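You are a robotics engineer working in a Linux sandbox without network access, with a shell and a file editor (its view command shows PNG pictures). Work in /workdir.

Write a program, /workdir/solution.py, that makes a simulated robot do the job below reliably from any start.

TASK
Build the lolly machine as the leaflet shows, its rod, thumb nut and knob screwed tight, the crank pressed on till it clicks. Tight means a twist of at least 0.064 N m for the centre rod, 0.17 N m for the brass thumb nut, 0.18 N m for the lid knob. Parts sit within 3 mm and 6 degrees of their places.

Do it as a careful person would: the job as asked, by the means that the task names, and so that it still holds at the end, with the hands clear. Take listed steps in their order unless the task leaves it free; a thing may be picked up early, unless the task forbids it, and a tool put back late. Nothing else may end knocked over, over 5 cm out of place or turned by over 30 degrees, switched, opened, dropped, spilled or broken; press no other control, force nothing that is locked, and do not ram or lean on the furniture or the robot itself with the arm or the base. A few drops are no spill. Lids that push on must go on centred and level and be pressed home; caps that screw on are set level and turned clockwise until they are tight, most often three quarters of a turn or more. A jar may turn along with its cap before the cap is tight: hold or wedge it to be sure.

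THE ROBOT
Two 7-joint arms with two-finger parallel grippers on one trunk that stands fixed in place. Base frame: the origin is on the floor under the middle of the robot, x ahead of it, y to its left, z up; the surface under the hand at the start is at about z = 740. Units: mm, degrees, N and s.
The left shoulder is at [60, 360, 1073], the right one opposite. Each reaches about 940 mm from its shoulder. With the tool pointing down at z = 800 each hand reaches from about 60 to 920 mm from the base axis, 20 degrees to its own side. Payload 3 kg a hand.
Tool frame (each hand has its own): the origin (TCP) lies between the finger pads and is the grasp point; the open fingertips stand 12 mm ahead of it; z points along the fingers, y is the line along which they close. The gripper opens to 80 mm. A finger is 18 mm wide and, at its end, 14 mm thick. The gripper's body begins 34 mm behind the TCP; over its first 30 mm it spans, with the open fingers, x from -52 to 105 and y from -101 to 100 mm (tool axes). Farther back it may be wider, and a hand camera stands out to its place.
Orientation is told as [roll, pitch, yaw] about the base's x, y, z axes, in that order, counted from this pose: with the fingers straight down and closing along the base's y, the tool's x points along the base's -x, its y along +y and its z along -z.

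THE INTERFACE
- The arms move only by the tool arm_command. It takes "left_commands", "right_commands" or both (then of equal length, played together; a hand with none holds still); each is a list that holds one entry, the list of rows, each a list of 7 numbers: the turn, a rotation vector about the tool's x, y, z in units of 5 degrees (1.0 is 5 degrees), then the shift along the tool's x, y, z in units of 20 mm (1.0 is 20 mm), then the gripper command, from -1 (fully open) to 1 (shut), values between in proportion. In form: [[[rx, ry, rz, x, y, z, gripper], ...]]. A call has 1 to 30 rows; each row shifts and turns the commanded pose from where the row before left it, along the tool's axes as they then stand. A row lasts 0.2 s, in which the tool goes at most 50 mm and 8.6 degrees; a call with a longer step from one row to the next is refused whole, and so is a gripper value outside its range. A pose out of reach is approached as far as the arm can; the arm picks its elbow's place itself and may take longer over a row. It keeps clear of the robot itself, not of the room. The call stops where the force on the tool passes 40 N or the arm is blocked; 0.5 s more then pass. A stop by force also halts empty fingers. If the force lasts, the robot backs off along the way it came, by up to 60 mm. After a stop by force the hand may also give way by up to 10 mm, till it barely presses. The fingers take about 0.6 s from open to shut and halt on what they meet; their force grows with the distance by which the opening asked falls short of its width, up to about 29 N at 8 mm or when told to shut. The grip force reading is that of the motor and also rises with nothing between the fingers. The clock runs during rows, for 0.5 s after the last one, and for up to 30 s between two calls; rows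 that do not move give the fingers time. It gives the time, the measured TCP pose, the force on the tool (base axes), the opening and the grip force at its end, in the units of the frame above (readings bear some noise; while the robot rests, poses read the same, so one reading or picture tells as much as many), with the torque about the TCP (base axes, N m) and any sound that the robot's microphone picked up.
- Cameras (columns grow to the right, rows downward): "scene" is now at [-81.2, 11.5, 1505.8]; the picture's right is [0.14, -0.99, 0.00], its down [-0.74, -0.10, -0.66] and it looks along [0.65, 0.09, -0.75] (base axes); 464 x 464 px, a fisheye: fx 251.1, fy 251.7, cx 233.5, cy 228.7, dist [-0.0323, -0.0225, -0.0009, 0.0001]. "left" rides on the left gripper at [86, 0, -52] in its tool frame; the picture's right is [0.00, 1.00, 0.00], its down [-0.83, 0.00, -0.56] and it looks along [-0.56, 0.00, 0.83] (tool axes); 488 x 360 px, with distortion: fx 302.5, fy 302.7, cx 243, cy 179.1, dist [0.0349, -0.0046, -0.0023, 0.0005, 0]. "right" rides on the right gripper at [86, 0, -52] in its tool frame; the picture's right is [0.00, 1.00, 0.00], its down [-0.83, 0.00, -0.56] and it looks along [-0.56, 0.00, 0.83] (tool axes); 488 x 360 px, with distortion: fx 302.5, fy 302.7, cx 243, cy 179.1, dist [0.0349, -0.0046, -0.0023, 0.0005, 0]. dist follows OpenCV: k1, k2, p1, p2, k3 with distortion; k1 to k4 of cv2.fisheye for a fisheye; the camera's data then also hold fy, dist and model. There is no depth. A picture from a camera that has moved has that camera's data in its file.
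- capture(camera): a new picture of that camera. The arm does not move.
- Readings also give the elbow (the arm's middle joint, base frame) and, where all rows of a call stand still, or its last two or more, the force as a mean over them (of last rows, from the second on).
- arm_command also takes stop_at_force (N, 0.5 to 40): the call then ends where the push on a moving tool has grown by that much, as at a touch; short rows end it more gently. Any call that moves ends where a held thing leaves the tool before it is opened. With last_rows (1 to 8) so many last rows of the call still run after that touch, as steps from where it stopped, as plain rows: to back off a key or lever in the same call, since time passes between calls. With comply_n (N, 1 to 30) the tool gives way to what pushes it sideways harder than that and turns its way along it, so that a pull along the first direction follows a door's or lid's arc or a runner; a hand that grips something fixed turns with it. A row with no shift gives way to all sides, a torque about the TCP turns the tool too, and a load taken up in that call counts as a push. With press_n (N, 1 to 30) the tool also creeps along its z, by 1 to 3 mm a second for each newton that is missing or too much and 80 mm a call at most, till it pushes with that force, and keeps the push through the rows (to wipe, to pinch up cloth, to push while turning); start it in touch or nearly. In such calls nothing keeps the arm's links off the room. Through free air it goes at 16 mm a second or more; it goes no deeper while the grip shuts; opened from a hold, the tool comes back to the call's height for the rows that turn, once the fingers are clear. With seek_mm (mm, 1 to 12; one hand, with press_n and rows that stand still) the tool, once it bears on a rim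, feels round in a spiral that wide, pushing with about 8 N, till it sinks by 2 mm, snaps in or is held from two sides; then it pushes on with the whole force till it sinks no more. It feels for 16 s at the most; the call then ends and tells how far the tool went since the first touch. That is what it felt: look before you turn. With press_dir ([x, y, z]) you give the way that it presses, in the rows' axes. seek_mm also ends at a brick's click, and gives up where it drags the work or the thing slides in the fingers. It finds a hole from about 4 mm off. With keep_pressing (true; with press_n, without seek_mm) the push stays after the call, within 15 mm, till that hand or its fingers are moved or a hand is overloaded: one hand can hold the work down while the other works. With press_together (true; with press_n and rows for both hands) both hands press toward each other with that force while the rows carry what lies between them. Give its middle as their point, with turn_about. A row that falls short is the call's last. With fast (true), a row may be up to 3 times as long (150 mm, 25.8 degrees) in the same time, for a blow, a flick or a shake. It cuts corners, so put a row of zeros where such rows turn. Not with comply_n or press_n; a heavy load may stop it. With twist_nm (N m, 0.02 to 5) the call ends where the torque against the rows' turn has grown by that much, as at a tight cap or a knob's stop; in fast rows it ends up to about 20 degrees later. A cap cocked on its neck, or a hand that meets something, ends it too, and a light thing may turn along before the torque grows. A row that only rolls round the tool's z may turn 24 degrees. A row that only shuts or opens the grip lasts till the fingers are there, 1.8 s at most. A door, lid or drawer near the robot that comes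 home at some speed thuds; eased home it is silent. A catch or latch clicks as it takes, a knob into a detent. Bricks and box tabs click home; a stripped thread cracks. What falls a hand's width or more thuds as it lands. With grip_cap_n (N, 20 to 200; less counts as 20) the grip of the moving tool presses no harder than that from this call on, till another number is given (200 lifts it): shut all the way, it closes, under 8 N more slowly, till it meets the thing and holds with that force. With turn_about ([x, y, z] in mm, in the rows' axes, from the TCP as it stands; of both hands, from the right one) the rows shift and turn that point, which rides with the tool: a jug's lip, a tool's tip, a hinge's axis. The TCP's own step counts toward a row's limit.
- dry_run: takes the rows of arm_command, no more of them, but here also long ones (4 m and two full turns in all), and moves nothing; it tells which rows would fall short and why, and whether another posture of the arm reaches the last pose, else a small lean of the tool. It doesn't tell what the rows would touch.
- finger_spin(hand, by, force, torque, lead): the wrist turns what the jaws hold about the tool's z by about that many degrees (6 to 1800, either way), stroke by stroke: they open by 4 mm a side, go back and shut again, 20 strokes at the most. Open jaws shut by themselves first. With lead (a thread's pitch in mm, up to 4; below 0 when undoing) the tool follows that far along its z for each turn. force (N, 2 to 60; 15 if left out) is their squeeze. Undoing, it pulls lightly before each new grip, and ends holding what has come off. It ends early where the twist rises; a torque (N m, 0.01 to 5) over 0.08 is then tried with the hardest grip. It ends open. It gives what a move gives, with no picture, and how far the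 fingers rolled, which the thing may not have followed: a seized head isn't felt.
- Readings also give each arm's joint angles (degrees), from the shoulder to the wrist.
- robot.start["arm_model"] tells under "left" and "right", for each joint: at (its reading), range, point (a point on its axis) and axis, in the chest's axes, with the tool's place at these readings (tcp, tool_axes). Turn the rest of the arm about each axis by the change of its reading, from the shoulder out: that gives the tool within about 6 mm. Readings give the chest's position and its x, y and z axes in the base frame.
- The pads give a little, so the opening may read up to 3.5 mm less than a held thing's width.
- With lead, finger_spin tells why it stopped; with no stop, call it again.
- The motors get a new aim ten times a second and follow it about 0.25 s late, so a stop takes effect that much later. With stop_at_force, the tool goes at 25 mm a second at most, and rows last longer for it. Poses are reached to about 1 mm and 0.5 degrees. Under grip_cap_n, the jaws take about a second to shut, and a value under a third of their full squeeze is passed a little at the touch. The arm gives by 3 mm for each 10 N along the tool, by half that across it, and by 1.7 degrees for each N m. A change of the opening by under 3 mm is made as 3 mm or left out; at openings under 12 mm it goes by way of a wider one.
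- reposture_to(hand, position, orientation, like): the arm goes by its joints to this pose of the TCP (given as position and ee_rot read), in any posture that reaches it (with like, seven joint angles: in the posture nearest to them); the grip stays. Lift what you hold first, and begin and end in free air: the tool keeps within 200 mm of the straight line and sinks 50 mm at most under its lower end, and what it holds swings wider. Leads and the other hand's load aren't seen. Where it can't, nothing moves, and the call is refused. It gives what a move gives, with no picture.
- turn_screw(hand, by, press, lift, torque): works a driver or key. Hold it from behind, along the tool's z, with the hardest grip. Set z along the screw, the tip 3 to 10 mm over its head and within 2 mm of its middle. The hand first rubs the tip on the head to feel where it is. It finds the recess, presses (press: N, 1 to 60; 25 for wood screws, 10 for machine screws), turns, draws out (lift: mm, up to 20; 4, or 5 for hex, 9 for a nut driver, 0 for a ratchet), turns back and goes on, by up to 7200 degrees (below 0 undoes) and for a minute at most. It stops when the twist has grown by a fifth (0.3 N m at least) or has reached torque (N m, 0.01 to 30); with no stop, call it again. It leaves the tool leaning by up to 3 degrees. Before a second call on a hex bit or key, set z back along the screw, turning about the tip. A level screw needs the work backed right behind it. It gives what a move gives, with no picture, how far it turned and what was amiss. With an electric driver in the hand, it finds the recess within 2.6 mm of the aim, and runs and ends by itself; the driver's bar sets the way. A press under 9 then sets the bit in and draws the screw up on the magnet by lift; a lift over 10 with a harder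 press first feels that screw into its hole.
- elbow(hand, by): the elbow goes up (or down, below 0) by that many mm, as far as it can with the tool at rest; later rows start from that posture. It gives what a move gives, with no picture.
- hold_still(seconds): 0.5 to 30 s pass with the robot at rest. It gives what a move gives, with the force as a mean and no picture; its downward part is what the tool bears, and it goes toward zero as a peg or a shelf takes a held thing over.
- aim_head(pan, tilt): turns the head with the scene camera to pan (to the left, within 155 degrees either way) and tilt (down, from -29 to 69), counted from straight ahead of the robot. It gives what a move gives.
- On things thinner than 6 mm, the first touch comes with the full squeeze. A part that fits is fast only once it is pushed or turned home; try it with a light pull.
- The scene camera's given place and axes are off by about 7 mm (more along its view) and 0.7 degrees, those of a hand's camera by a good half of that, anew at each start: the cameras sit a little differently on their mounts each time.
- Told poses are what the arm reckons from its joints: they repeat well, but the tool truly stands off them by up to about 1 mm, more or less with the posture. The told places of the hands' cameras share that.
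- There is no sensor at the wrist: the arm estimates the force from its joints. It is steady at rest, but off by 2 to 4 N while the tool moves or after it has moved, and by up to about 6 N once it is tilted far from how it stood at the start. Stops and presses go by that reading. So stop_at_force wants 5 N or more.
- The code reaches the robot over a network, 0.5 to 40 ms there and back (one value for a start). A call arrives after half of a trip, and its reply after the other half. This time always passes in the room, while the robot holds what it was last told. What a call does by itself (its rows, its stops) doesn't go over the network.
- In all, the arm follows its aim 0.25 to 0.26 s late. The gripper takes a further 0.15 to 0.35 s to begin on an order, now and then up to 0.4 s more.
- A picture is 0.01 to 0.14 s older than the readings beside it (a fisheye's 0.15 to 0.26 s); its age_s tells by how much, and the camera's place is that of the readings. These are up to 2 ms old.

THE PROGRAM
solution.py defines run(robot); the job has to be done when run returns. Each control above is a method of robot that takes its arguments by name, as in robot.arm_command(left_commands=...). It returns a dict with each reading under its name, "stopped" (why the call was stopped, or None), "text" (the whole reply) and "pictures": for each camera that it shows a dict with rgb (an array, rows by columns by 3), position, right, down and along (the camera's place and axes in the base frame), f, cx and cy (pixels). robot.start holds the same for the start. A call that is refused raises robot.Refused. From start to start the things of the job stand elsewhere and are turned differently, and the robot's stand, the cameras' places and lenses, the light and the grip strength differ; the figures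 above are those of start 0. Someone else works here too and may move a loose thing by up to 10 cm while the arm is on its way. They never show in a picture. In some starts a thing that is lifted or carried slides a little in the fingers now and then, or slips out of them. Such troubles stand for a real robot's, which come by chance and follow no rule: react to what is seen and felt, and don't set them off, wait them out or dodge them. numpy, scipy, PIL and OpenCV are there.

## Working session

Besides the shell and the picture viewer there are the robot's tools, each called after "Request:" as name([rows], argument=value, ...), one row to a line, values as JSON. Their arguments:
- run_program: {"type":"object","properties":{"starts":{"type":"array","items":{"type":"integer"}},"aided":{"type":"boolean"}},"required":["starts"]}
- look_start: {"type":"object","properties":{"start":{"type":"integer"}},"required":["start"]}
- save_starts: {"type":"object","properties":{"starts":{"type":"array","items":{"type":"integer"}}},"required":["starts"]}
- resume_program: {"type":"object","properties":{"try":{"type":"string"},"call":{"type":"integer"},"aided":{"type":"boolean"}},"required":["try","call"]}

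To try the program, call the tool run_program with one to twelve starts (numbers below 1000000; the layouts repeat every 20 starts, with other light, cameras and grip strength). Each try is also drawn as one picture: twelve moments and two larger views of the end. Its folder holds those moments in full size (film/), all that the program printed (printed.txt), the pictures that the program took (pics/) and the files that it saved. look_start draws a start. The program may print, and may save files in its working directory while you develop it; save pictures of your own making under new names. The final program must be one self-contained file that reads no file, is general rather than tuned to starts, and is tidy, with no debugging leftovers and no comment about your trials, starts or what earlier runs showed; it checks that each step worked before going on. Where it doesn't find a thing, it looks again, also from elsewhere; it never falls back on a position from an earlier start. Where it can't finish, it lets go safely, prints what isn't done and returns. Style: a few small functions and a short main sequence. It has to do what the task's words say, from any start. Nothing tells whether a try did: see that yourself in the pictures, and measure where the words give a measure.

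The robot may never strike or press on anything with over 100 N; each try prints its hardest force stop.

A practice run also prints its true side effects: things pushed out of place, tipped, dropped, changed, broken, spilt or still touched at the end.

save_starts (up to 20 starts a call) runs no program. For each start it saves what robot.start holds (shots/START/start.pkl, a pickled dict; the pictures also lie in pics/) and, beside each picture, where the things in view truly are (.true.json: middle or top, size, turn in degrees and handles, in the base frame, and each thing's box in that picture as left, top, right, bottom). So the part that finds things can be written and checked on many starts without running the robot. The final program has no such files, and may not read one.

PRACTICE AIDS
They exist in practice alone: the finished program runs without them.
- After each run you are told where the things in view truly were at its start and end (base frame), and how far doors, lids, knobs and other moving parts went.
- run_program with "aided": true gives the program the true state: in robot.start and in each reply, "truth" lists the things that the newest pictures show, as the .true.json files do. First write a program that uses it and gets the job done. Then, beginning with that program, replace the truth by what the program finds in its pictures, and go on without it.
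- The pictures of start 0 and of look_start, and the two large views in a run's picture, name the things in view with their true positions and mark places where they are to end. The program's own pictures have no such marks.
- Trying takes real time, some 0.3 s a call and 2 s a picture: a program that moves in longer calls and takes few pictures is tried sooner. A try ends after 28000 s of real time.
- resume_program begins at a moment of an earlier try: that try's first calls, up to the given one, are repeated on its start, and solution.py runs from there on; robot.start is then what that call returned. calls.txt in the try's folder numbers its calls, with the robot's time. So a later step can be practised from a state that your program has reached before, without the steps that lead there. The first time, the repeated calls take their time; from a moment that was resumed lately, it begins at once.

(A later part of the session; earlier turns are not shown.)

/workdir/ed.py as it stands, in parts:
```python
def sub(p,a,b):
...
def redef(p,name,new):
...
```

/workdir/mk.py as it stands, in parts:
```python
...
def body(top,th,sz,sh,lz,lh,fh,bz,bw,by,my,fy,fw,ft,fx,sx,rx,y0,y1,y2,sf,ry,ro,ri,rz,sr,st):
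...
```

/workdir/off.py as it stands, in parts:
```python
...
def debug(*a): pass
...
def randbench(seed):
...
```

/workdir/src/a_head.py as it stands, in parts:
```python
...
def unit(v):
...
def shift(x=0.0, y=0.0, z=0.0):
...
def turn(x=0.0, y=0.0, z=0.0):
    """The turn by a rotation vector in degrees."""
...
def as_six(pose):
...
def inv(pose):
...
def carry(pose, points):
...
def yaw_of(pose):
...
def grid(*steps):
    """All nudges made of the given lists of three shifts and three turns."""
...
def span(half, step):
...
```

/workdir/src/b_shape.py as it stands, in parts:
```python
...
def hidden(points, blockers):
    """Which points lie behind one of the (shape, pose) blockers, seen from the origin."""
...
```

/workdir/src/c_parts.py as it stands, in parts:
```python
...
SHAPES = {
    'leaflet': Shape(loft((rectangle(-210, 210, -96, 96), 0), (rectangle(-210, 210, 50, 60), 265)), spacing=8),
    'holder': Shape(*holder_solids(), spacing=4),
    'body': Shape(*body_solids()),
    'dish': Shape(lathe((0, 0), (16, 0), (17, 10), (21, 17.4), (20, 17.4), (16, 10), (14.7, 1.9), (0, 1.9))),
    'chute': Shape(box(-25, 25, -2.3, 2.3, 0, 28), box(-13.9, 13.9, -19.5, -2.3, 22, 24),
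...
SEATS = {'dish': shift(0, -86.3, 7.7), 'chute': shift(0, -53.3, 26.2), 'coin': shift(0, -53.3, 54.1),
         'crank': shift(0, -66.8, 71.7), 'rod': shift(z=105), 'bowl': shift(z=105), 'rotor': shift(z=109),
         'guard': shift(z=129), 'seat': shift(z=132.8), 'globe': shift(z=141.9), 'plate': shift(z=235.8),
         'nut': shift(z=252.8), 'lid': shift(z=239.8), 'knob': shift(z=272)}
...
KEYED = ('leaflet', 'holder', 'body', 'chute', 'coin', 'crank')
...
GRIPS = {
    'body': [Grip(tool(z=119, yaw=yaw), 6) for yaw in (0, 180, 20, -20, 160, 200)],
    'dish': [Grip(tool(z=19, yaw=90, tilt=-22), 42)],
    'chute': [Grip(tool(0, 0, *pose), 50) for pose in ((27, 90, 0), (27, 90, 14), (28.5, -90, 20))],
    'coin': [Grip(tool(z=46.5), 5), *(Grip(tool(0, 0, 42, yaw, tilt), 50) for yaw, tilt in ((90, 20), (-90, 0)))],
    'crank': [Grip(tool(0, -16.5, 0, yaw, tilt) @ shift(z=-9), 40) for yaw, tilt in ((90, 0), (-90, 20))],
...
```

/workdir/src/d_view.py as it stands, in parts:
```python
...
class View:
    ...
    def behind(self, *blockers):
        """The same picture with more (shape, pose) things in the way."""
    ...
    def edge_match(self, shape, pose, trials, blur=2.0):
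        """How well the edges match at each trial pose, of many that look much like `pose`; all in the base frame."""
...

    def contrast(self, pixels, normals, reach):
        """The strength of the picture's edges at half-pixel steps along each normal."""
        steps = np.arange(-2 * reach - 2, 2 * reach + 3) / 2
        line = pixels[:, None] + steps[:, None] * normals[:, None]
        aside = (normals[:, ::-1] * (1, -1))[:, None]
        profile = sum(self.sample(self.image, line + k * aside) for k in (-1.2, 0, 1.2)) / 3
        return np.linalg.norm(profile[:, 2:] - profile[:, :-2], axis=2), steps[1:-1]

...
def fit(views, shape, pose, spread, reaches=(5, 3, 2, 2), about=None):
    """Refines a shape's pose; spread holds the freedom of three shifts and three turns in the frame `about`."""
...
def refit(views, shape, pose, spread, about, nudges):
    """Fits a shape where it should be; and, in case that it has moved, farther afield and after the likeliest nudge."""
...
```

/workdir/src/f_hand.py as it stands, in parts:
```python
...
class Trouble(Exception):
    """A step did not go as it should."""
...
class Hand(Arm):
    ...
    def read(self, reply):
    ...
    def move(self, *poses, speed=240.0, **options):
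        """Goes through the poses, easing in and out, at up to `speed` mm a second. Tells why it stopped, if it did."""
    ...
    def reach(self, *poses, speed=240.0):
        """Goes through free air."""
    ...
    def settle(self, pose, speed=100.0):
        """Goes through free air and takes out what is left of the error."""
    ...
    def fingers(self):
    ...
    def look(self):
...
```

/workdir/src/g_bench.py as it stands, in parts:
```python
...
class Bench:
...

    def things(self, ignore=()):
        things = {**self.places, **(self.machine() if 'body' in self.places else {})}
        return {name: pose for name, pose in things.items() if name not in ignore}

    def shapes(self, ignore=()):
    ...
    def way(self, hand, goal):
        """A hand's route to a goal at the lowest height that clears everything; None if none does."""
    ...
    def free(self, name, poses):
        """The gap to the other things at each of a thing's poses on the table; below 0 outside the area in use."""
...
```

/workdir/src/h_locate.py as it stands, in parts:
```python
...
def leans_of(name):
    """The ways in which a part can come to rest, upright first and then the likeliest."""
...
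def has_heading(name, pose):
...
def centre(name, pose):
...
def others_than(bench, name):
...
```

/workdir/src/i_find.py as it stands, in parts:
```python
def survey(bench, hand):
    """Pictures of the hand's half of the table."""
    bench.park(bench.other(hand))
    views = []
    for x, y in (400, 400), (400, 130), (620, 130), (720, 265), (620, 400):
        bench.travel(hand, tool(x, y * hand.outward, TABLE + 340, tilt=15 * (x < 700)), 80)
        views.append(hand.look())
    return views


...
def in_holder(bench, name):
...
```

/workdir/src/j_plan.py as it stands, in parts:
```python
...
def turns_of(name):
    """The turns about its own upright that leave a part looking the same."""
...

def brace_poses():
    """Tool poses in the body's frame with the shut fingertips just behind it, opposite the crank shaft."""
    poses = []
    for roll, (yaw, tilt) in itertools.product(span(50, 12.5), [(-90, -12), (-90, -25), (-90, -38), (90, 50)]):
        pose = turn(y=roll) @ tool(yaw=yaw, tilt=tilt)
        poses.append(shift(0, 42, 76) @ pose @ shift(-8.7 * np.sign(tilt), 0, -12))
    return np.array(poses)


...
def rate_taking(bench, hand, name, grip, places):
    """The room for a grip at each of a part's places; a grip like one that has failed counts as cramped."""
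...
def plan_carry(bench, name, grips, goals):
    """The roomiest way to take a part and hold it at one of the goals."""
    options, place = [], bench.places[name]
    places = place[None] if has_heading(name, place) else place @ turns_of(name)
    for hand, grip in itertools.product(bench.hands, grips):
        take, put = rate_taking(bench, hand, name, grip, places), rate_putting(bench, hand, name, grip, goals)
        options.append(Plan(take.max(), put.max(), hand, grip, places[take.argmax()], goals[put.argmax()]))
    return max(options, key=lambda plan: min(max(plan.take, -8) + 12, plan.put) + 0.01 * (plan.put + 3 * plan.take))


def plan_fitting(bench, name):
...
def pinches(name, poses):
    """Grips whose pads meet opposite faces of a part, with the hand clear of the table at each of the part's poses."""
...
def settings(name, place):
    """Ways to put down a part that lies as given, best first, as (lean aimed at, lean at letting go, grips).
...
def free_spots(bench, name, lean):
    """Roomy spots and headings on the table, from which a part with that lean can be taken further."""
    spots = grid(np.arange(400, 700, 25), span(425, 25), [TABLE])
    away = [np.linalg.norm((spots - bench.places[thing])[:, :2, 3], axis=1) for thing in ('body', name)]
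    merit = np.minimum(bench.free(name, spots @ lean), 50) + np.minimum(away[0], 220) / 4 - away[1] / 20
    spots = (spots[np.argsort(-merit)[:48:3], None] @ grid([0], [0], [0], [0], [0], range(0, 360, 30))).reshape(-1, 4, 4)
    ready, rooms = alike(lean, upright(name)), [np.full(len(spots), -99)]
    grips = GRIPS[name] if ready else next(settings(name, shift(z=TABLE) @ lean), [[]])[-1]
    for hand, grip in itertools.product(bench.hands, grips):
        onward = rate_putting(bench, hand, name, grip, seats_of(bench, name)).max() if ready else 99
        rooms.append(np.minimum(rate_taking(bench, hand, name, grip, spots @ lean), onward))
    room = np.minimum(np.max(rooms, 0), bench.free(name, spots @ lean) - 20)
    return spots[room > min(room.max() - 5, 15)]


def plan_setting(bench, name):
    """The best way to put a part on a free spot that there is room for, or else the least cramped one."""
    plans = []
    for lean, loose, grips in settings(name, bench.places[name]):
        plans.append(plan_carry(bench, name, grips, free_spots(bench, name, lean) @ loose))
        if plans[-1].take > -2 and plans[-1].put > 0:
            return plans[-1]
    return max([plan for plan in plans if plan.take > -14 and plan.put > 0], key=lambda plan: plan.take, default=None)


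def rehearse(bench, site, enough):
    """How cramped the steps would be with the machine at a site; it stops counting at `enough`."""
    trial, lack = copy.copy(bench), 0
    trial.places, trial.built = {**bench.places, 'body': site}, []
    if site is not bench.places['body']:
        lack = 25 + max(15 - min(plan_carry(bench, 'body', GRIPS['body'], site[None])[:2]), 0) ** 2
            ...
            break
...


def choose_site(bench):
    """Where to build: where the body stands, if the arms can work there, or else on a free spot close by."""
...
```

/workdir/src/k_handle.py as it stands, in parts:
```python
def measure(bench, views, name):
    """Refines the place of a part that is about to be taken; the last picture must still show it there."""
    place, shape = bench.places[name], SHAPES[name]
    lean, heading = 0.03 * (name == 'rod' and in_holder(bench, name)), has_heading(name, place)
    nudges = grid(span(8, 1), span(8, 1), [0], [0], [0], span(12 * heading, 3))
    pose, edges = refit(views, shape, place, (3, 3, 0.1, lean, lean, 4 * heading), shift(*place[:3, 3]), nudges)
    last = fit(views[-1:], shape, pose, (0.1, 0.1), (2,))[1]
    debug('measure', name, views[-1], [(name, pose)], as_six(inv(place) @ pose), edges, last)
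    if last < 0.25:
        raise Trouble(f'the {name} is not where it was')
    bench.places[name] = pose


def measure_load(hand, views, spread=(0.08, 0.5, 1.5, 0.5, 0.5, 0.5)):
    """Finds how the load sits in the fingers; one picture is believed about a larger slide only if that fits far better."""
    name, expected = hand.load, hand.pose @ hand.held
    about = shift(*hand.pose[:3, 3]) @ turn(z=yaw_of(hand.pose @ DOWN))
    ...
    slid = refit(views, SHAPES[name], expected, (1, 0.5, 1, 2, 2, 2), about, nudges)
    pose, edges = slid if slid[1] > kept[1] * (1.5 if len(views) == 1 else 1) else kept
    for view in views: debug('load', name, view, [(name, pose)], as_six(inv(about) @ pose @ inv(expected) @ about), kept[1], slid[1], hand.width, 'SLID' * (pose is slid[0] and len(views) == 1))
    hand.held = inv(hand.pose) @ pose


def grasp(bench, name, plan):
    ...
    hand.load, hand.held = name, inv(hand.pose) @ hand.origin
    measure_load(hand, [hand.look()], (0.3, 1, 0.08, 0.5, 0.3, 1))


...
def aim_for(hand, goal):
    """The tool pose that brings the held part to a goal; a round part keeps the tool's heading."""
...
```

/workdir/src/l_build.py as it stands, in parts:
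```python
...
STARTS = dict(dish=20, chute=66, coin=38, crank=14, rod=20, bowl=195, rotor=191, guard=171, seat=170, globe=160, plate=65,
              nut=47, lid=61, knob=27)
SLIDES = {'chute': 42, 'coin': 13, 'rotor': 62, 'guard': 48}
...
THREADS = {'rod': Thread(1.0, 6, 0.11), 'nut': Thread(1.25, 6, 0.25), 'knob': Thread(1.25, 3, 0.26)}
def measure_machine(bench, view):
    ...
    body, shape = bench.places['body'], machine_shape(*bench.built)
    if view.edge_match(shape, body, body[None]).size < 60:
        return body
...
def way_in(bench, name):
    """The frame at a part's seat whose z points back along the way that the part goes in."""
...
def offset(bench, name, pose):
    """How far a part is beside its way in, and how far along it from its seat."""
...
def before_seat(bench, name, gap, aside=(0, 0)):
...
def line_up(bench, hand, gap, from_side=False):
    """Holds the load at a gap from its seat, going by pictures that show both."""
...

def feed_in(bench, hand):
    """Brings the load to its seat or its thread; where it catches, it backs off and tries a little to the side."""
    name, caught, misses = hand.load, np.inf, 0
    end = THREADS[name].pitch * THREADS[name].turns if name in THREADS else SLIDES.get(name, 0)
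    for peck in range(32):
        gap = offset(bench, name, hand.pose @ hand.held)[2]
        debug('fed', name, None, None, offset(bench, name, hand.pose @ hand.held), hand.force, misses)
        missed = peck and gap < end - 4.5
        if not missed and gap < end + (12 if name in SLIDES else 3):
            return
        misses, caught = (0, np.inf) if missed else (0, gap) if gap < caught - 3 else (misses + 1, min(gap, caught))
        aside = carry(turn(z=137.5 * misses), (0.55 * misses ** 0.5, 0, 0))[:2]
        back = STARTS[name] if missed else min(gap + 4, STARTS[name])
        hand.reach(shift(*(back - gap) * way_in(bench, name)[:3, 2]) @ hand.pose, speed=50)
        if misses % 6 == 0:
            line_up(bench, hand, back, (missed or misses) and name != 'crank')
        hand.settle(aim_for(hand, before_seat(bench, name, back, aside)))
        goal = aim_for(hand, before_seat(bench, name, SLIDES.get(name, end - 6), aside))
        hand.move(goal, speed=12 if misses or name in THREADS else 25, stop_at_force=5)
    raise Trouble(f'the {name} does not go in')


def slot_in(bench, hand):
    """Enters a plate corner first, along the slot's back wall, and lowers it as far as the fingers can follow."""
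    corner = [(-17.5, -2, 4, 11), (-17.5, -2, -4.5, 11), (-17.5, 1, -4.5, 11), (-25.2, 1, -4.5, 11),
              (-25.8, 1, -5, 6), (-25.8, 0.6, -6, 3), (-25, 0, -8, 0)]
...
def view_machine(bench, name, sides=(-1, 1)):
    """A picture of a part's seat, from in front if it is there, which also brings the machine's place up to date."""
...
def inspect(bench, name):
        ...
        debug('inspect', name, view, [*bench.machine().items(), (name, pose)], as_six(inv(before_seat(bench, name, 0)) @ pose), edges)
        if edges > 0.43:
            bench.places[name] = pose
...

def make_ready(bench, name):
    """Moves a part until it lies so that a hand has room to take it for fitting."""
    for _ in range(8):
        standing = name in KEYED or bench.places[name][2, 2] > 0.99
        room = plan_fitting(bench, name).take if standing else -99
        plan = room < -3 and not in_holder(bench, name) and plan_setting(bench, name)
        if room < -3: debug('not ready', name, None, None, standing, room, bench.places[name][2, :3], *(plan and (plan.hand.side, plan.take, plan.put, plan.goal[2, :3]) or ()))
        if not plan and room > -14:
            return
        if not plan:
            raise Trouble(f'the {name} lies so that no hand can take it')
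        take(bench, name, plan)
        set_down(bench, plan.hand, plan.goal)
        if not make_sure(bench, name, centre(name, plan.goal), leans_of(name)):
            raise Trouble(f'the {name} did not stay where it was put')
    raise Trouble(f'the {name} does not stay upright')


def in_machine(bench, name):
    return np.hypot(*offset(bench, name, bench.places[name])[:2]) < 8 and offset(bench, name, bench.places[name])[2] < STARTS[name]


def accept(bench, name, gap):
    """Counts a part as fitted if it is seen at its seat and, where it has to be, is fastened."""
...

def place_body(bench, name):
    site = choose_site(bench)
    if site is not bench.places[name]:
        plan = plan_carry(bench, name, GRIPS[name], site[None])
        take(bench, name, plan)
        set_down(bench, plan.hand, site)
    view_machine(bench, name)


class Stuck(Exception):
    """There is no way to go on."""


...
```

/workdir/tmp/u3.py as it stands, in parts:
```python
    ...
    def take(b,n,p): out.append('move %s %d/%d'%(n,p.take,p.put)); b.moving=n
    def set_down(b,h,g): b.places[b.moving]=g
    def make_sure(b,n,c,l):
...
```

View /workdir/tmp/m.png

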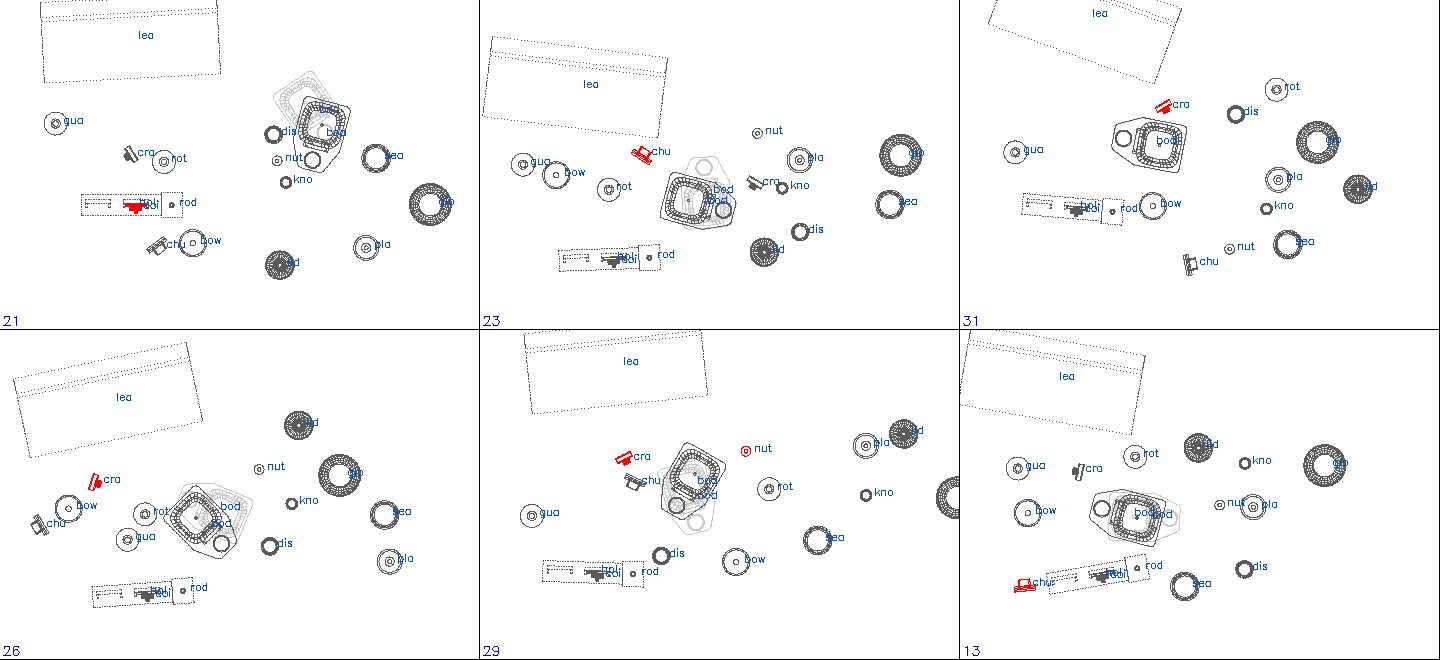

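```bash
cd /workdir && OMP_NUM_THREADS=1 python3 - <<'E'
import glob,re,collections
r=collections.defaultdict(list)
for f in sorted(glob.glob('/workdir/runs/03[89]*/log.txt')+glob.glob('/workdir/runs/042*/log.txt')):
    for l in open(f):
        m=re.match(r'\[(\d+) \d+s\] measure (\w+) d(\d+) \[(.*)\] (.*) (.*)',l)
        if m: r[m.group(2)].append((float(m.group(6)),f.split('/')[-2][-3:]+'/'+m.group(3)))
for n,v in r.items():
    v.sort(); print(n,len(v),' '.join('%.2f(%s)'%x for x in v if x[0]<0.33),'| med',v[len(v)//2][0])
E
```

```text
Traceback (most recent call last):
  File "<stdin>", line 6, in <module>
ValueError: could not convert string to float: '[]'
```

```bash
cd /workdir && cat > tmp/u6.py <<'E'
import glob,re,collections,os
r=collections.defaultdict(list)
for f in sorted(sum([glob.glob('/workdir/runs/%s*/log.txt'%p) for p in os.environ['R'].split()],[])):
    for l in open(f):
        m=re.match(r'\[(\d+) \d+s\] measure (\w+) d(\d+) \[(.*?)\] ([\d.]+) ([\d.]+)',l)
        if m: r[m.group(2)].append((float(m.group(6)),f.split('/')[-2][-3:]+'/'+m.group(3)))
for n,v in r.items():
    v.sort(); print(n,len(v),' '.join('%.2f(%s)'%x for x in v if x[0]<0.33),'| med',v[len(v)//2][0])
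E
R="039 042" python3 - < tmp/u6.py
```

```text
body 42 0.02(141/006) 0.08(129/001) 0.10(121/005) | med 0.57
bowl 24  | med 0.6
rotor 26  | med 0.79
guard 25 0.05(134/163) | med 0.64
seat 30 0.15(124/057) 0.29(124/071) | med 0.75
globe 37 0.03(126/045) 0.15(130/223) 0.26(130/230) 0.27(130/244) 0.32(130/245) | med 0.54
plate 28  | med 0.71
nut 62 0.07(131/153) 0.13(131/159) 0.15(131/147) 0.19(131/141) 0.25(133/160) 0.30(133/177) | med 0.67
lid 38  | med 0.58
knob 48 0.22(120/414) | med 0.69
dish 50 0.32(130/014) | med 0.55
chute 68  | med 0.59
coin 62 0.21(125/223) 0.24(125/209) 0.25(125/237) 0.27(125/251) 0.30(125/208) 0.32(125/250) | med 0.55
crank 54 0.15(125/296) 0.27(125/295) 0.27(127/101) | med 0.49
rod 36 0.03(125/403) 0.06(133/122) 0.22(130/130) 0.26(130/148) 0.28(134/129) | med 0.56
```

```bash
cd /workdir && python3 show.py 042_start131 6 0.6 140:z 141:z 147:z 042_start133/160:z 039_start124/57:z 039_start125/209:z 039_start125/296:z 039_start127/101:z 042_start130/130:z 042_start134/129:z 039_start120/414:z 042_start130/230:z
```

```text
(no output)
```

View /workdir/tmp/m.png

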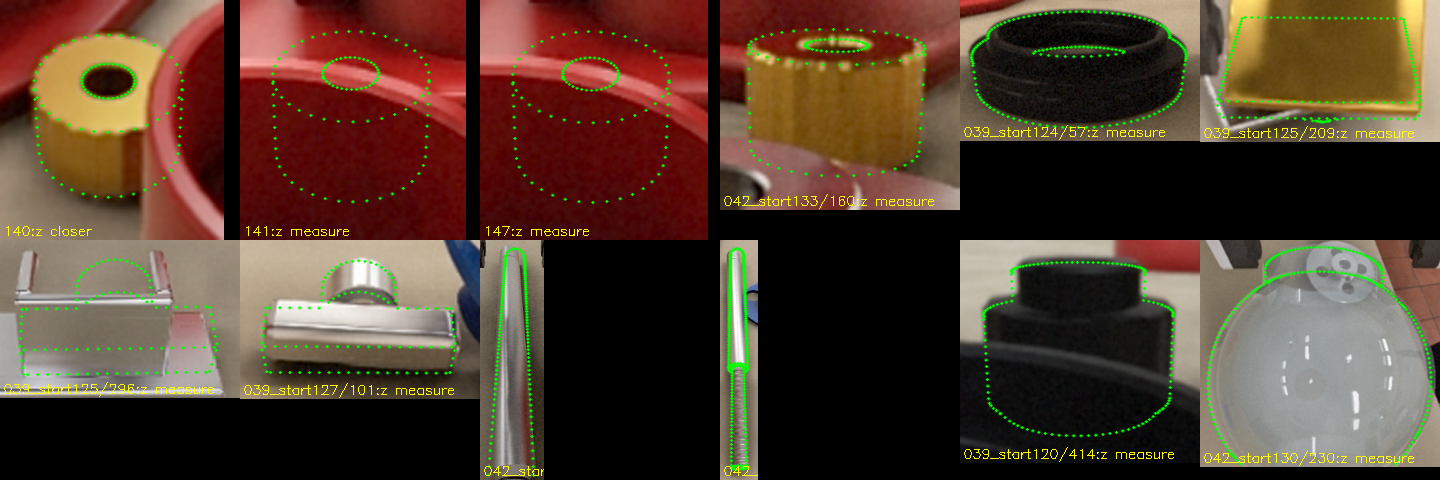

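```bash
cd /workdir && cat src/h_locate.py; cat ed.py; cat dev/m2.py
```

```text
def resting(name, lean):
    """The pose of a thing that lies on the floor of its frame, turned by `lean`, with its middle over the origin."""
    shape = SHAPES[name]
    return shift(*-carry(lean, shape.middle)[:2], -carry(lean, shape.hull)[:, 2].min()) @ lean


def upright(name):
    return resting(name, turn(x={'chute': 16, 'crank': 14, 'coin': 49}.get(name, 0)))


def alike(pose, other, degrees=12):
    """Whether two poses have the same side up."""
    return pose[2, :3] @ other[2, :3] > np.cos(np.radians(degrees))


def comes_to_rest(name, up):
    """The side of a part that ends up on top when it is let go with the given side up."""
    around = SHAPES[name].hull - SHAPES[name].scatter(3000).mean(0)
    for steps in np.random.default_rng(0).normal(0, 0.015, (100, 80, 3)):
        ups = np.r_[[up], unit(up + steps)]
        up = ups[(ups @ around.T).min(1).argmax()]
    return up


@functools.cache
def leans_of(name):
    """The ways in which a part can come to rest, upright first and then the likeliest."""
    leans = []
    for up in unit(np.random.default_rng(0).normal(size=(60, 3))):
        x, y, z = comes_to_rest(name, up)
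        z = abs(z) if name in REVERSIBLE else z
        roll, pitch = np.degrees((np.arcsin(x), np.arctan2(y, z)) if name in KEYED else (0, np.arccos(z)))
        leans.append(resting(name, turn(y=-roll) @ turn(x=pitch)))
    leans = [upright(name), *sorted(leans, key=lambda lean: -sum(alike(lean, other) for other in leans))]
    return [lean for k, lean in enumerate(leans) if not any(alike(lean, other) for other in leans[:k])]


def has_heading(name, pose):
    return name in KEYED or abs(pose[2, 2]) < 0.99


def centre(name, pose):
    return carry(pose, SHAPES[name].middle)


@functools.cache
def colour_probes(name, up):
    """Points on the top of a thing that lies with the given side up, and as many just around it."""
    shape, up = SHAPES[name], unit(np.array(up))
    count, margin = int(30 + shape.radius / 2), min(0.3 * shape.radius, 40)
    top = shape.scatter(8 * count, up)
    around = top + margin * unit(np.cross(np.random.default_rng(1).normal(size=top.shape), up))
    outward = ((around - top) * (top - shape.middle)).sum(1) > 0
    apart = np.linalg.norm(np.cross(around[:, None] - top, up), axis=2).min(1) * outward
    return np.r_[top[:count], around[np.argsort(-apart)[:count]]]


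def others_than(bench, name):
    return bench.shapes([name, *{'holder': SLOTS, 'body': bench.built}.get(name, ())])


def colour_maps(bench, views, name):
    return [(view, view.colours_without(others_than(bench, name), name != 'leaflet')) for view in views]


def colour_counts(maps, name, poses):
    """For poses with the same side up: how many probes show the thing's colour and how many don't, on it and around it."""
    probes = colour_probes(name, tuple(poses[0, 2, :3].round(1)))
    points = probes @ poses[:, :3, :3].transpose(0, 2, 1) + poses[:, None, :3, 3]
    own, other = np.zeros((2, len(poses), 2))
    for view, colours in maps:
        column, row = np.moveaxis(np.clip(view.project(points) + 0.5, 0, view.size - 1).astype(int), -1, 0)
        seen = colours[row, column].reshape(len(poses), 2, -1)
        own += (seen == COLOURS[name]).sum(2)
        other += 0.7 * (seen == BARE).sum(2) + 0.3 * ((seen != UNSEEN) & (seen != COLOURS[name])).sum(2)
    return own, other


def colour_match(maps, name, poses):
    own, other = colour_counts(maps, name, poses)
    return own[:, 0] / (own + other + 5)[:, 0] - (own[:, 1] + 3) / (own + other + 3)[:, 1]


def likely_poses(maps, name, leans):
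    """Rough poses on the table, all unlike each other, where a thing's colour and size fit best."""
    shape, kernel = SHAPES[name], np.ones((7, 7))
    step = min(shape.radius / 4, 20)
    cells = np.stack(np.meshgrid(np.arange(150, 1100, step), span(700, step), TABLE + centre(name, leans[0])[2]), -1)[:, :, 0]
    votes = np.zeros(cells.shape[:2])
    for view, colours in maps:
        seen = cv2.remap(colours, view.project(cells).astype(np.float32), None, cv2.INTER_NEAREST, borderValue=UNSEEN)
        votes += cv2.dilate(1.0 * (seen == COLOURS[name]), kernel) - cv2.erode(1.0 * (seen == BARE), kernel)
    cells = cells[votes > (-1 if name == 'leaflet' else 0)]
    if not len(cells):
        return []
    spots = np.tile(shift(z=TABLE), (len(cells), 1, 1))
    spots[:, :2, 3] = cells[:, :2]
    yaws = span(40, 20) - 90 if name == 'leaflet' else range(0, 360, 20)
    groups = [spots @ turn(z=yaw) @ lean for lean in leans for yaw in (yaws if has_heading(name, lean) else [0])]
    match, found = np.concatenate([colour_match(maps, name, group) for group in groups]), []
    poses = np.concatenate(groups)[np.argsort(-match)[:(match > max(0.1, match.max() - 0.25)).sum()]]
    probes = np.c_[shape.middle + shape.radius * np.eye(3), np.ones(3)].T
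    while len(poses) and len(found) < 4 * len(groups) ** 0.5:
        found.append(poses[0])
        poses = poses[np.linalg.norm((poses - poses[0]) @ probes, axis=1).max(1) > 0.3 * shape.radius]
    return found


def snap_to_edges(views, name, pose, scale):
    """The best (match, pose) among poses on the table around a rough one."""
    about, reach = shift(*centre(name, pose)), scale * min(SHAPES[name].radius / 4, 20)
    yaws = scale * span(10, 5) if has_heading(name, pose) else [0]
    trials = about @ grid(*[span(reach, reach / 3)] * 2, [0], [0], [0], yaws) @ inv(about) @ pose
    blurs = [max(1.5, reach / 4 * view.focal[0] / np.linalg.norm((view.camera - about)[:3, 3])) for view in views]
    match = share([view.edge_match(SHAPES[name], pose, trials, blur) for view, blur in zip(views, blurs)])
    return match.max(), trials[match.argmax()]


def locate(bench, views, name, leans):
    """The best (score, pose) of a thing on the table; a score over 1 leaves no doubt that it is there."""
    maps = colour_maps(bench, views, name)
    rough = [snap_to_edges(views, name, pose, 1) for pose in likely_poses(maps, name, leans)]
    rough.sort(key=lambda entry: -entry[0] - colour_match(maps, name, entry[1][None])[0])
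    found = [(0, None)]
    for _, pose in rough[:4 + len(leans)]:
        for scale in 1, 1 / 3:
            pose = snap_to_edges(views, name, pose, scale)[1]
        spread = (3, 3, 0.1, 0, 0, 4 * has_heading(name, pose))
        pose, edges = fit(views, SHAPES[name], pose, spread, (4, 3, 2, 2), shift(*centre(name, pose)))
        found.append((edges + colour_match(maps, name, pose[None])[0], pose))
    return max(found, key=lambda entry: entry[0])


def rough_poses(views, name, point, leans, scale):
    """A thing near a point with each of the leans and at all headings, the best match first."""
    rough = [snap_to_edges(views, name, on_table(*point[:2], yaw) @ lean, scale)
             for lean in leans for yaw in (range(0, 360, 18) if has_heading(name, lean) else [0])]
    return [pose for _, pose in sorted(rough, key=lambda entry: -entry[0])]


def fit_resting(views, name, point, leans):
    """Fits (pose, share of edges) of a thing that rests on the table near a point."""
    for lean in leans:
        for pose in rough_poses(views, name, point, [lean], 1)[:3]:
            for scale in 1 / 2, 1 / 6:
                pose = snap_to_edges(views, name, pose, scale)[1]
            spread = (3, 3, 0.1, 0, 0, 4 * has_heading(name, lean))
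            yield fit(views, SHAPES[name], pose, spread, (7, 5, 3, 2, 2), shift(*centre(name, pose)))


def fit_propped(views, name, point):
    """Fits (pose, share of edges) of a part that may lean on something; with so much freedom they count for less."""
    shape = SHAPES[name]
    leans = [shift(z=lift) @ resting(name, turn(y=roll) @ turn(x=pitch)) for lift in (2, 13)
             for roll in span(80 * (name in KEYED), 20)
             for pitch in np.arange(-180 * (name in KEYED), 181, 20 / np.cos(np.radians(roll)))]
    for pose in rough_poses(views, name, point, leans, 1.5)[:20]:
        for scale in 1, 1 / 2, 1 / 2, 1 / 4:
            about, step = shift(*centre(name, pose)), scale * shape.radius / 16
            for nudges in grid(*[span(2 * step, step)] * 3), grid([0], [0], [0], *[scale * span(12, 6)] * 3):
                trials = about @ nudges @ inv(about) @ pose
                pose = trials[share([view.edge_match(shape, pose, trials, max(1.5, 2 * step)) for view in views]).argmax()]
        pose, edges = fit(views, shape, pose, (3, 3, 3, 4, 4, 4), (7, 5, 3, 2, 2), shift(*centre(name, pose)))
        yield pose, edges - 0.06


def sub(p,a,b):
    import glob
    p=glob.glob('/workdir/src/%s_*.py'%p)[0] if len(p)==1 else p
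    s=open(p).read(); assert s.count(a)==1,(p,s.count(a),a); open(p,'w').write(s.replace(a,b))
def redef(p,name,new):
    import glob,re
    p=glob.glob('/workdir/src/%s_*.py'%p)[0] if len(p)==1 else p
    s=open(p).read(); m=re.search(r'^( *)(def|class) %s[(:].*?\n(?=\n+( {0,4})\S|\n*\Z)'%name,s,re.S|re.M); assert m,name
    ind=len(m.group(1)); lines=s[m.start():].split('\n'); k=1
    while k<len(lines) and (not lines[k].strip() or len(lines[k])-len(lines[k].lstrip())>ind): k+=1
    while not lines[k-1].strip(): k-=1
    open(p,'w').write(s[:m.start()]+new.strip('\n')+'\n'+'\n'.join(lines[k:]))

DROPS={}; RNG=np.random.default_rng(int(os.getcwd().split('start')[-1]))
_travel=Bench.travel
def travel(self,hand,goal,opening=None):
    name=hand.load
    if name and DROPS.get(name) and np.linalg.norm((goal-self.places['body'])[:2,3])<130:
        DROPS[name]-=1
        path=[hand.pose]+self.lowered(hand,*self.way(hand,goal),goal)
        k=int(RNG.uniform(0,.75)*len(path))
        if k: hand.reach(*path[1:k+1],speed=180)
        pose=hand.pose@hand.held; hand.load=None
        if hand.width>66: hand.grip(80)
        else:
            hand.opening=float(hand.width)+12
            hand.move(*path[k+1:k+3],speed=180); hand.stay(1)
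        say('DROP',name,pose[:3,3]-(0,0,740))
        raise Slip(name,hand.pose@hand.held)
    return _travel(self,hand,goal,opening)
Bench.travel=travel
def dry(bench,name):
    if DROPS.get(name): fetch(bench,name)
    make_ready(bench,name)
def run(robot):
    bench=begin(robot,STATE); ok=True
    for name in ['body',*SEATS]:
        if name in bench.built or name=='body' and STATE: continue
        DROPS[name]=int(name!='body' and RNG.random()<(P.get(name,.2) if ok else 1.5*P.get(name,.2))); DEV['troubles']=2
        try:
            persist(bench,place_body if name=='body' else install if ok else dry,name); say('RESULT ok',name); save(bench,name)
        except Exception as t:
            import traceback
            ok=False; say('RESULT FAILED',name,t if isinstance(t,(Trouble,Stuck)) else traceback.format_exc()); save(bench,'trouble_'+name)
            bench.hands[0].robot.capture(camera='scene')
            for h in bench.hands:
                if h.load: h.load=None; h.grip(80)
        tell(bench,name)
    if ok: say('DONE')
    for h in bench.hands:
        with contextlib.suppress(Trouble): bench.park(h)
    robot.aim_head(pan=120,tilt=-20)
P=dict(chute=.5,coin=.5,rod=.5,globe=.4,knob=.5,nut=.4,crank=.3)
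STATE=None
```

```bash
cd /workdir && cp -r src old/src_042 && cat > tmp/e1.py <<'E'
from ed import *
redef('k','measure','''
def measure(bench, views, name):
    """Refines the place of a part that is about to be taken; the last picture must show it there, unless it is hidden."""
    place, shape = bench.places[name], SHAPES[name]
    lean, heading = 0.03 * (name == 'rod' and in_holder(bench, name)), has_heading(name, place)
    nudges = grid(span(8, 1), span(8, 1), [0], [0], [0], span(12 * heading, 3))
    pose, edges = refit(views, shape, place, (3, 3, 0.1, lean, lean, 4 * heading), shift(*place[:3, 3]), nudges)
    last = fit(views[-1:], shape, pose, (0.1, 0.1), (2,))[1]
    debug('measure', name, views[-1], [(name, pose)], as_six(inv(place) @ pose), edges, last)
    if last > 0.21:
        bench.places[name] = pose
    elif views[-1].count(shape, place) > 30:
        raise Trouble(f'the {name} is not where it was')
''')
sub('d','''    def contrast(self''','''    def count(self, shape, pose):
        """How many of a shape's edge points are in sight."""
        return self.edge_match(shape, pose, pose[None]).size

    def contrast(self''')
sub('l','view.edge_match(shape, body, body[None]).size < 60','view.count(shape, body) < 60')
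sub('k','''    pose, edges = slid if slid[1] > kept[1] * (1.5 if len(views) == 1 else 1) else kept
''','''    pose, edges = slid if slid[1] > kept[1] * (1.5 if len(views) == 1 else 1) else kept
    sight = unit(centre(name, pose) - views[0].camera[:3, 3])
    depth = (centre(name, pose) - centre(name, kept[0])) @ sight
''')
sub('k','''    hand.held = inv(hand.pose) @ pose
''','''    hand.held = inv(hand.pose) @ shift(*-depth * sight * (len(views) == 1 and abs(depth) < 3)) @ pose
''')
sub('k','''    """Finds how the load sits in the fingers; one picture is believed about a larger slide only if that fits far better."""
''','''    """Finds how the load sits in the fingers.

    A single picture is believed about a slide only if that fits far better, and not about a small change of depth.
    """
''')
sub('k','views.append(hand.look())','views.append(hand.look().behind(*others_than(bench, name)))')
sub('k','measure_load(hand, [hand.look()], (0.3','measure_load(hand, [hand.look().behind(*bench.shapes())], (0.3')
redef('l','feed_in','''
def feed_in(bench, hand):
    """Brings the load to its seat or its thread; where it catches, it backs off and tries a little to the side."""
    name, caught, misses = hand.load, np.inf, 0
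    end = THREADS[name].pitch * THREADS[name].turns if name in THREADS else SLIDES.get(name, 0)
    to_camera, stride = yaw_of(inv(way_in(bench, name)) @ hand.pose), 1.0 if name in ('dish', 'plate', 'lid') else 0.55
    for peck in range(32):
        gap = offset(bench, name, hand.pose @ hand.held)[2]
        debug('fed', name, None, None, offset(bench, name, hand.pose @ hand.held), hand.force, misses)
        missed = peck and gap < end - 4.5
        if not missed and gap < end + (12 if name in SLIDES else 3):
            return
        misses, caught = (0, np.inf) if missed else (0, gap) if gap < caught - 3 else (misses + 1, min(gap, caught))
        if stride * misses ** 0.5 > 2.9:
            break
        aside = carry(turn(z=to_camera + 137.5 * (misses - 1)), (stride * misses ** 0.5, 0, 0))[:2]
        back = STARTS[name] if missed else min(gap + 4, STARTS[name])
        hand.reach(shift(*(back - gap) * way_in(bench, name)[:3, 2]) @ hand.pose, speed=50)
        if misses % 6 == 0:
            line_up(bench, hand, back, (missed or misses) and name != 'crank')
        hand.settle(aim_for(hand, before_seat(bench, name, back, aside)))
        goal = aim_for(hand, before_seat(bench, name, SLIDES.get(name, end - 6), aside))
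        hand.move(goal, speed=8 if misses or back < 70 else 25, stop_at_force=5)
    raise Trouble(f'the {name} does not go in')
''')
sub('l','if edges > 0.43:',"if edges > {'chute': 0.33, 'coin': 0.34, 'crank': 0.37, 'globe': 0.25}.get(name, 0.43):")
sub('g','''    def things(self''','''    def to_fit(self):
        return [name for name in SEATS if name not in self.built]

    def supposing(self, gone=(), built=(), **places):
        """A copy to plan with, in which some things are gone, fitted or in other places."""
        trial = copy.copy(self)
        trial.built = [*self.built, *built]
        trial.places = {name: pose for name, pose in (self.places | places).items() if name not in (*gone, *built)}
        return trial

    def things(self''')
redef('j','rehearse','''
def room_to_fit(bench, name):
    """The room to take a part for fitting; there is none if it has fallen over."""
    return plan_fitting(bench, name).take if name in KEYED or bench.places[name][2, 2] > 0.99 else -99


def room_to_take(bench, name):
    """The room to take a part at all."""
    plan = plan_setting(bench, name)
    return max(room_to_fit(bench, name), plan.take if plan else -99)


def plan_clearing(bench, name):
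    """A neighbour that hems a part in, with a plan to move it away; None if there is no such thing."""
    apart = {other: np.hypot(*(bench.places[other] - bench.places[name])[:2, 3]) for other in bench.to_fit() if other != name}
    near, room = sorted(apart, key=apart.get)[:3], room_to_take(bench, name)
    for count, other in enumerate(near, 1):
        plan = room_to_take(bench.supposing(gone=near[:count]), name) > max(room + 2, -8) and plan_setting(bench, other)
        if plan and plan.take > room:
            return other, plan
    return None


def rehearse(bench, site, enough):
    """How cramped the steps would be with the machine at a site; it stops counting at `enough`."""
    trial, lack, cramped = bench.supposing(body=site), 0, []
    if site is not bench.places['body']:
        lack = 25 + max(15 - min(plan_carry(bench, 'body', GRIPS['body'], site[None])[:2]), 0) ** 2
    for name in bench.to_fit():
        plan = plan_fitting(trial, name)
        lack += max(20 - plan.put, 0) ** 2 + np.clip(6 - plan.take, 0, 8) ** 2
        if lack > enough:
            return lack
        if plan.take < -3:
            cramped.append((trial, name))
        trial = trial.supposing(built=[name])
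    return lack + sum(3 * np.clip(6 - room_to_take(*step), 0, 20) ** 2 for step in cramped)
''')
sub('j','''    for lean, loose, grips in settings(name, bench.places[name]):
''','''    for lean, loose, grips in [] if in_holder(bench, name) else settings(name, bench.places[name]):
''')
sub('j','''    away = [np.linalg.norm((spots - bench.places[thing])[:, :2, 3], axis=1) for thing in ('body', name)]
    merit = np.minimum(bench.free(name, spots @ lean), 50) + np.minimum(away[0], 220) / 4 - away[1] / 20
''','''    away = {thing: np.linalg.norm((spots - bench.places[thing])[:, :2, 3], axis=1) for thing in (name, 'body', bench.to_fit()[0])}
    merit = np.minimum(bench.free(name, spots @ lean), 50) - away.pop(name) / 20 + np.min([*away.values()], 0).clip(0, 220) / 4
''')
redef('l','make_ready','''
def make_ready(bench, name):
    """Moves a part, or what hems it in, until it lies so that a hand has room to take it for fitting."""
    for _ in range(8):
        room = room_to_fit(bench, name)
        if room > -3:
            return
        moved, plan = name, plan_setting(bench, name)
        if not plan or plan.take < -3:
            moved, plan = plan_clearing(bench, name) or (moved, plan)
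            if moved == name and 'rod' not in bench.built and place_body(bench, 'body'):
                continue
        debug('not ready', name, None, None, room, bench.places[name][2, :3], moved, *(plan and (plan.hand.side, plan.take, plan.put, plan.goal[2, :3]) or ()))
        if room > -14 and (not plan or plan.take < room):
            return
        if not plan:
            raise Trouble(f'the {name} lies so that no hand can take it')
        take(bench, moved, plan)
        set_down(bench, plan.hand, plan.goal)
        if not make_sure(bench, moved, centre(moved, plan.goal), leans_of(moved)):
            raise Trouble(f'the {moved} did not stay where it was put')
    raise Trouble(f'the {name} does not stay upright')
''')
redef('l','place_body','''
def place_body(bench, name):
    """Stands the machine where there is room to go on with it; tells whether it had to be moved."""
    site = choose_site(bench)
    moved = site is not bench.places[name]
    if moved:
        plan = plan_carry(bench, name, GRIPS[name], site[None])
        take(bench, name, plan)
        set_down(bench, plan.hand, site)
    view_machine(bench, name)
    return moved
''')
E
python3 - < tmp/e1.py && python3 - <<'E'
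import sys; sys.path.insert(0,'/workdir')
from ed import *
sub('/workdir/tmp/u3.py','    def set_down','    def view_machine(b,n): pass\n    def set_down')
E
(KS="11,23,26" OMP_NUM_THREADS=1 python3 - < tmp/u3.py > tmp/o1.txt 2>&1 &  KS="21,31" OMP_NUM_THREADS=1 python3 - < tmp/u3.py > tmp/o2.txt 2>&1; wait); cat tmp/o1.txt tmp/o2.txt
```

```text
Still running in the background as job /tmp/bash_jobs.1000/efac1b13539b (pid 10524).
```

```bash
cd /workdir && cat tmp/o1.txt tmp/o2.txt; kill -- -$(cat /tmp/bash_jobs.1000/efac1b13539b/pid); cat > tmp/u7.py <<'E'
exec(open('off.py').read())
import cProfile,pstats
b=randbench(31)
pr=cProfile.Profile(); pr.enable(); p=plan_setting(b,'crank'); pr.disable()
pstats.Stats(pr).sort_stats('cumtime').print_stats(14)
print(len(next(settings('crank',b.places['crank']))[2]),len(next(settings('chute',b.places['chute']))[2]))
E
OMP_NUM_THREADS=1 python3 - < tmp/u7.py | cut -c1-120
```

```text
11 moved [695. 240.] -165 315s move guard 21/47; move bowl 17/38; move bowl 46/48; move bowl 37/50; move bowl 55/48; move bowl 37/50; move bowl 55/48; move bowl 37/50; FAIL chute; chute -7/53; move lid 55/57
21 moved [650.  45.] -45 36s move crank 6/41
31 moved [545.   0.] -45 74s move crank 7/34
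         703330 function calls (703308 primitive calls) in 1.503 seconds

   Ordered by: cumulative time
   List reduced from 217 to 14 due to restriction <14>

   ncalls  tottime  percall  cumtime  percall filename:lineno(function)
        1    0.000    0.000    1.503    1.503 <string>:1297(plan_setting)
       60    0.003    0.000    1.314    0.022 <string>:763(rate)
      124    0.174    0.001    0.994    0.008 <string>:545(postures)
        1    0.000    0.000    0.902    0.902 <string>:1219(plan_carry)
       26    0.000    0.000    0.893    0.034 <string>:1205(rate_putting)
        1    0.000    0.000    0.456    0.456 <string>:1282(free_spots)
       26    0.001    0.000    0.448    0.017 <string>:1195(rate_taking)
     1800    0.108    0.000    0.250    0.000 <string>:537(links)
     5566    0.225    0.000    0.225    0.000 {built-in method numpy._core._multiarray_umath.c_einsum}
        4    0.000    0.000    0.170    0.043 <string>:1182(plan_brace)
       62    0.054    0.001    0.158    0.003 <string>:711(gap_to)
        2    0.000    0.000    0.145    0.073 <string>:1261(settings)


11 17
```

```bash
cd /workdir && cat > tmp/e1.py <<'E'
from ed import *
sub('j','''def brace_poses''','''def same_places(name, place):
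    """The poses in which a part looks as it does at a place."""
    return place[None] if has_heading(name, place) else place @ turns_of(name)


def brace_poses''')
sub('j','''    options, place = [], bench.places[name]
    places = place[None] if has_heading(name, place) else place @ turns_of(name)
''','''    options, places = [], same_places(name, bench.places[name])
''')
redef('j','room_to_take','''
def room_to_take(bench, name):
    """The room to take a part in any way."""
    places = same_places(name, bench.places[name])
    grips = GRIPS[name] if in_holder(bench, name) else pinches(name, places[:1])
    return max([-99, *(rate_taking(bench, hand, name, grip, places).max() for hand in bench.hands for grip in grips)])
''')
redef('j','rehearse','''
def rehearse(bench, site, enough):
    """How cramped the steps would be with the machine at a site; it stops counting at `enough`."""
    trial, lack = bench.supposing(body=site), 0
    if site is not bench.places['body']:
        lack = 25 + max(15 - min(plan_carry(bench, 'body', GRIPS['body'], site[None])[:2]), 0) ** 2
    for name in bench.to_fit():
        plan = plan_fitting(trial, name)
        lack += max(20 - plan.put, 0) ** 2 + np.clip(6 - plan.take, 0, 8) ** 2
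        if plan.take < -3 and lack < enough:
            lack += 3 * np.clip(8 - room_to_take(trial, name), 0, 25) ** 2
        if lack > enough:
            break
        trial = trial.supposing(built=[name])
    return lack
''')
E
python3 - < tmp/e1.py; cat > tmp/u7.py <<'E'
exec(open('off.py').read())
b=randbench(int(os.environ['K']))
print(room_to_take(b,'chute'),room_to_take(b.supposing(gone=['body']),'chute'),room_to_take(b.supposing(gone=['body','rod']),'chute'),room_to_take(b.supposing(gone=['body','leaflet']),'chute'))
_r=rehearse; L=[]
def rehearse(b,s,e):
    v=_r(b,s,e); L.append('(%d %d %d):%d'%(*s[:2,3],yaw_of(s),v)); return v
t=time.time(); choose_site(b); print(time.time()-t,*L)
E
(K=11 OMP_NUM_THREADS=1 python3 - < tmp/u7.py > tmp/o1.txt 2>&1 &  K=23 OMP_NUM_THREADS=1 python3 - < tmp/u7.py > tmp/o2.txt 2>&1; wait); cat tmp/o1.txt tmp/o2.txt
```

```text
-3.5259405699277835 -3.5259405699277835 17.39511020302814 -3.5259405699277835
65.71805024147034 (684 340 151):914 (695 135 -45):2426 (695 135 -59):2482 (605 75 -45):610 (695 135 -165):2423 (590 75 -29):615 (695 240 -165):551 (680 240 -180):551 (695 135 -180):568 (695 135 -89):2168 (695 150 -29):577 (470 0 -45):594 (530 105 -75):1151 (605 180 -15):572 (590 60 -15):615 (485 -30 -135):573 (695 135 -75):768 (590 60 -59):612 (485 -15 -59):568 (695 165 0):775 (470 -15 -150):573 (485 -30 -119):563 (455 -15 -29):597 (515 105 -89):1772 (590 165 0):1104 (695 240 165):551 (500 -15 -75):555 (470 0 -15):566 (545 120 -59):711 (590 30 -29):551 (500 -30 -105):594 (650 -75 -135):554 (455 -15 -165):563 (590 120 0):562 (650 -75 -119):591 (590 105 -15):551 (485 -45 -165):615 (470 15 0):650 (650 240 149):688 (500 -15 -89):615 (485 -60 -150):552
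-19.96024497069198 -19.96024497069198 -19.96024497069198 55.317755747235
48.401811599731445 (507 31 93):1988 (470 75 -45):1976 (500 30 -59):2026 (515 105 -45):1976 (590 30 -135):2122 (530 60 -59):2076 (605 60 -45):2666 (470 60 -59):1979 (620 0 -135):1979 (515 30 -75):2012 (575 45 -150):2095 (560 90 -29):2005 (650 45 -45):2002 (470 30 -75):1976 (515 75 -15):1974 (605 60 -59):3205 (545 60 -75):2021 (620 30 -119):2028 (560 30 -105):2028 (590 75 -135):2309 (620 60 -29):1981 (560 105 -45):2078 (575 30 -75):2027 (560 75 -15):1974 (470 -30 -135):2014 (560 30 -165):1978 (560 90 -59):2224 (680 -60 -135):2028 (485 30 -89):1979 (650 45 -59):3254 (515 120 -15):1974 (485 60 0):1974 (665 30 -119):2222 (605 30 -105):2028 (515 135 -29):1992 (605 60 -75):2178 (545 30 -89):1976 (680 15 -59):3010 (485 30 -15):1985 (515 90 0):1974 (680 45 -29):2053
```

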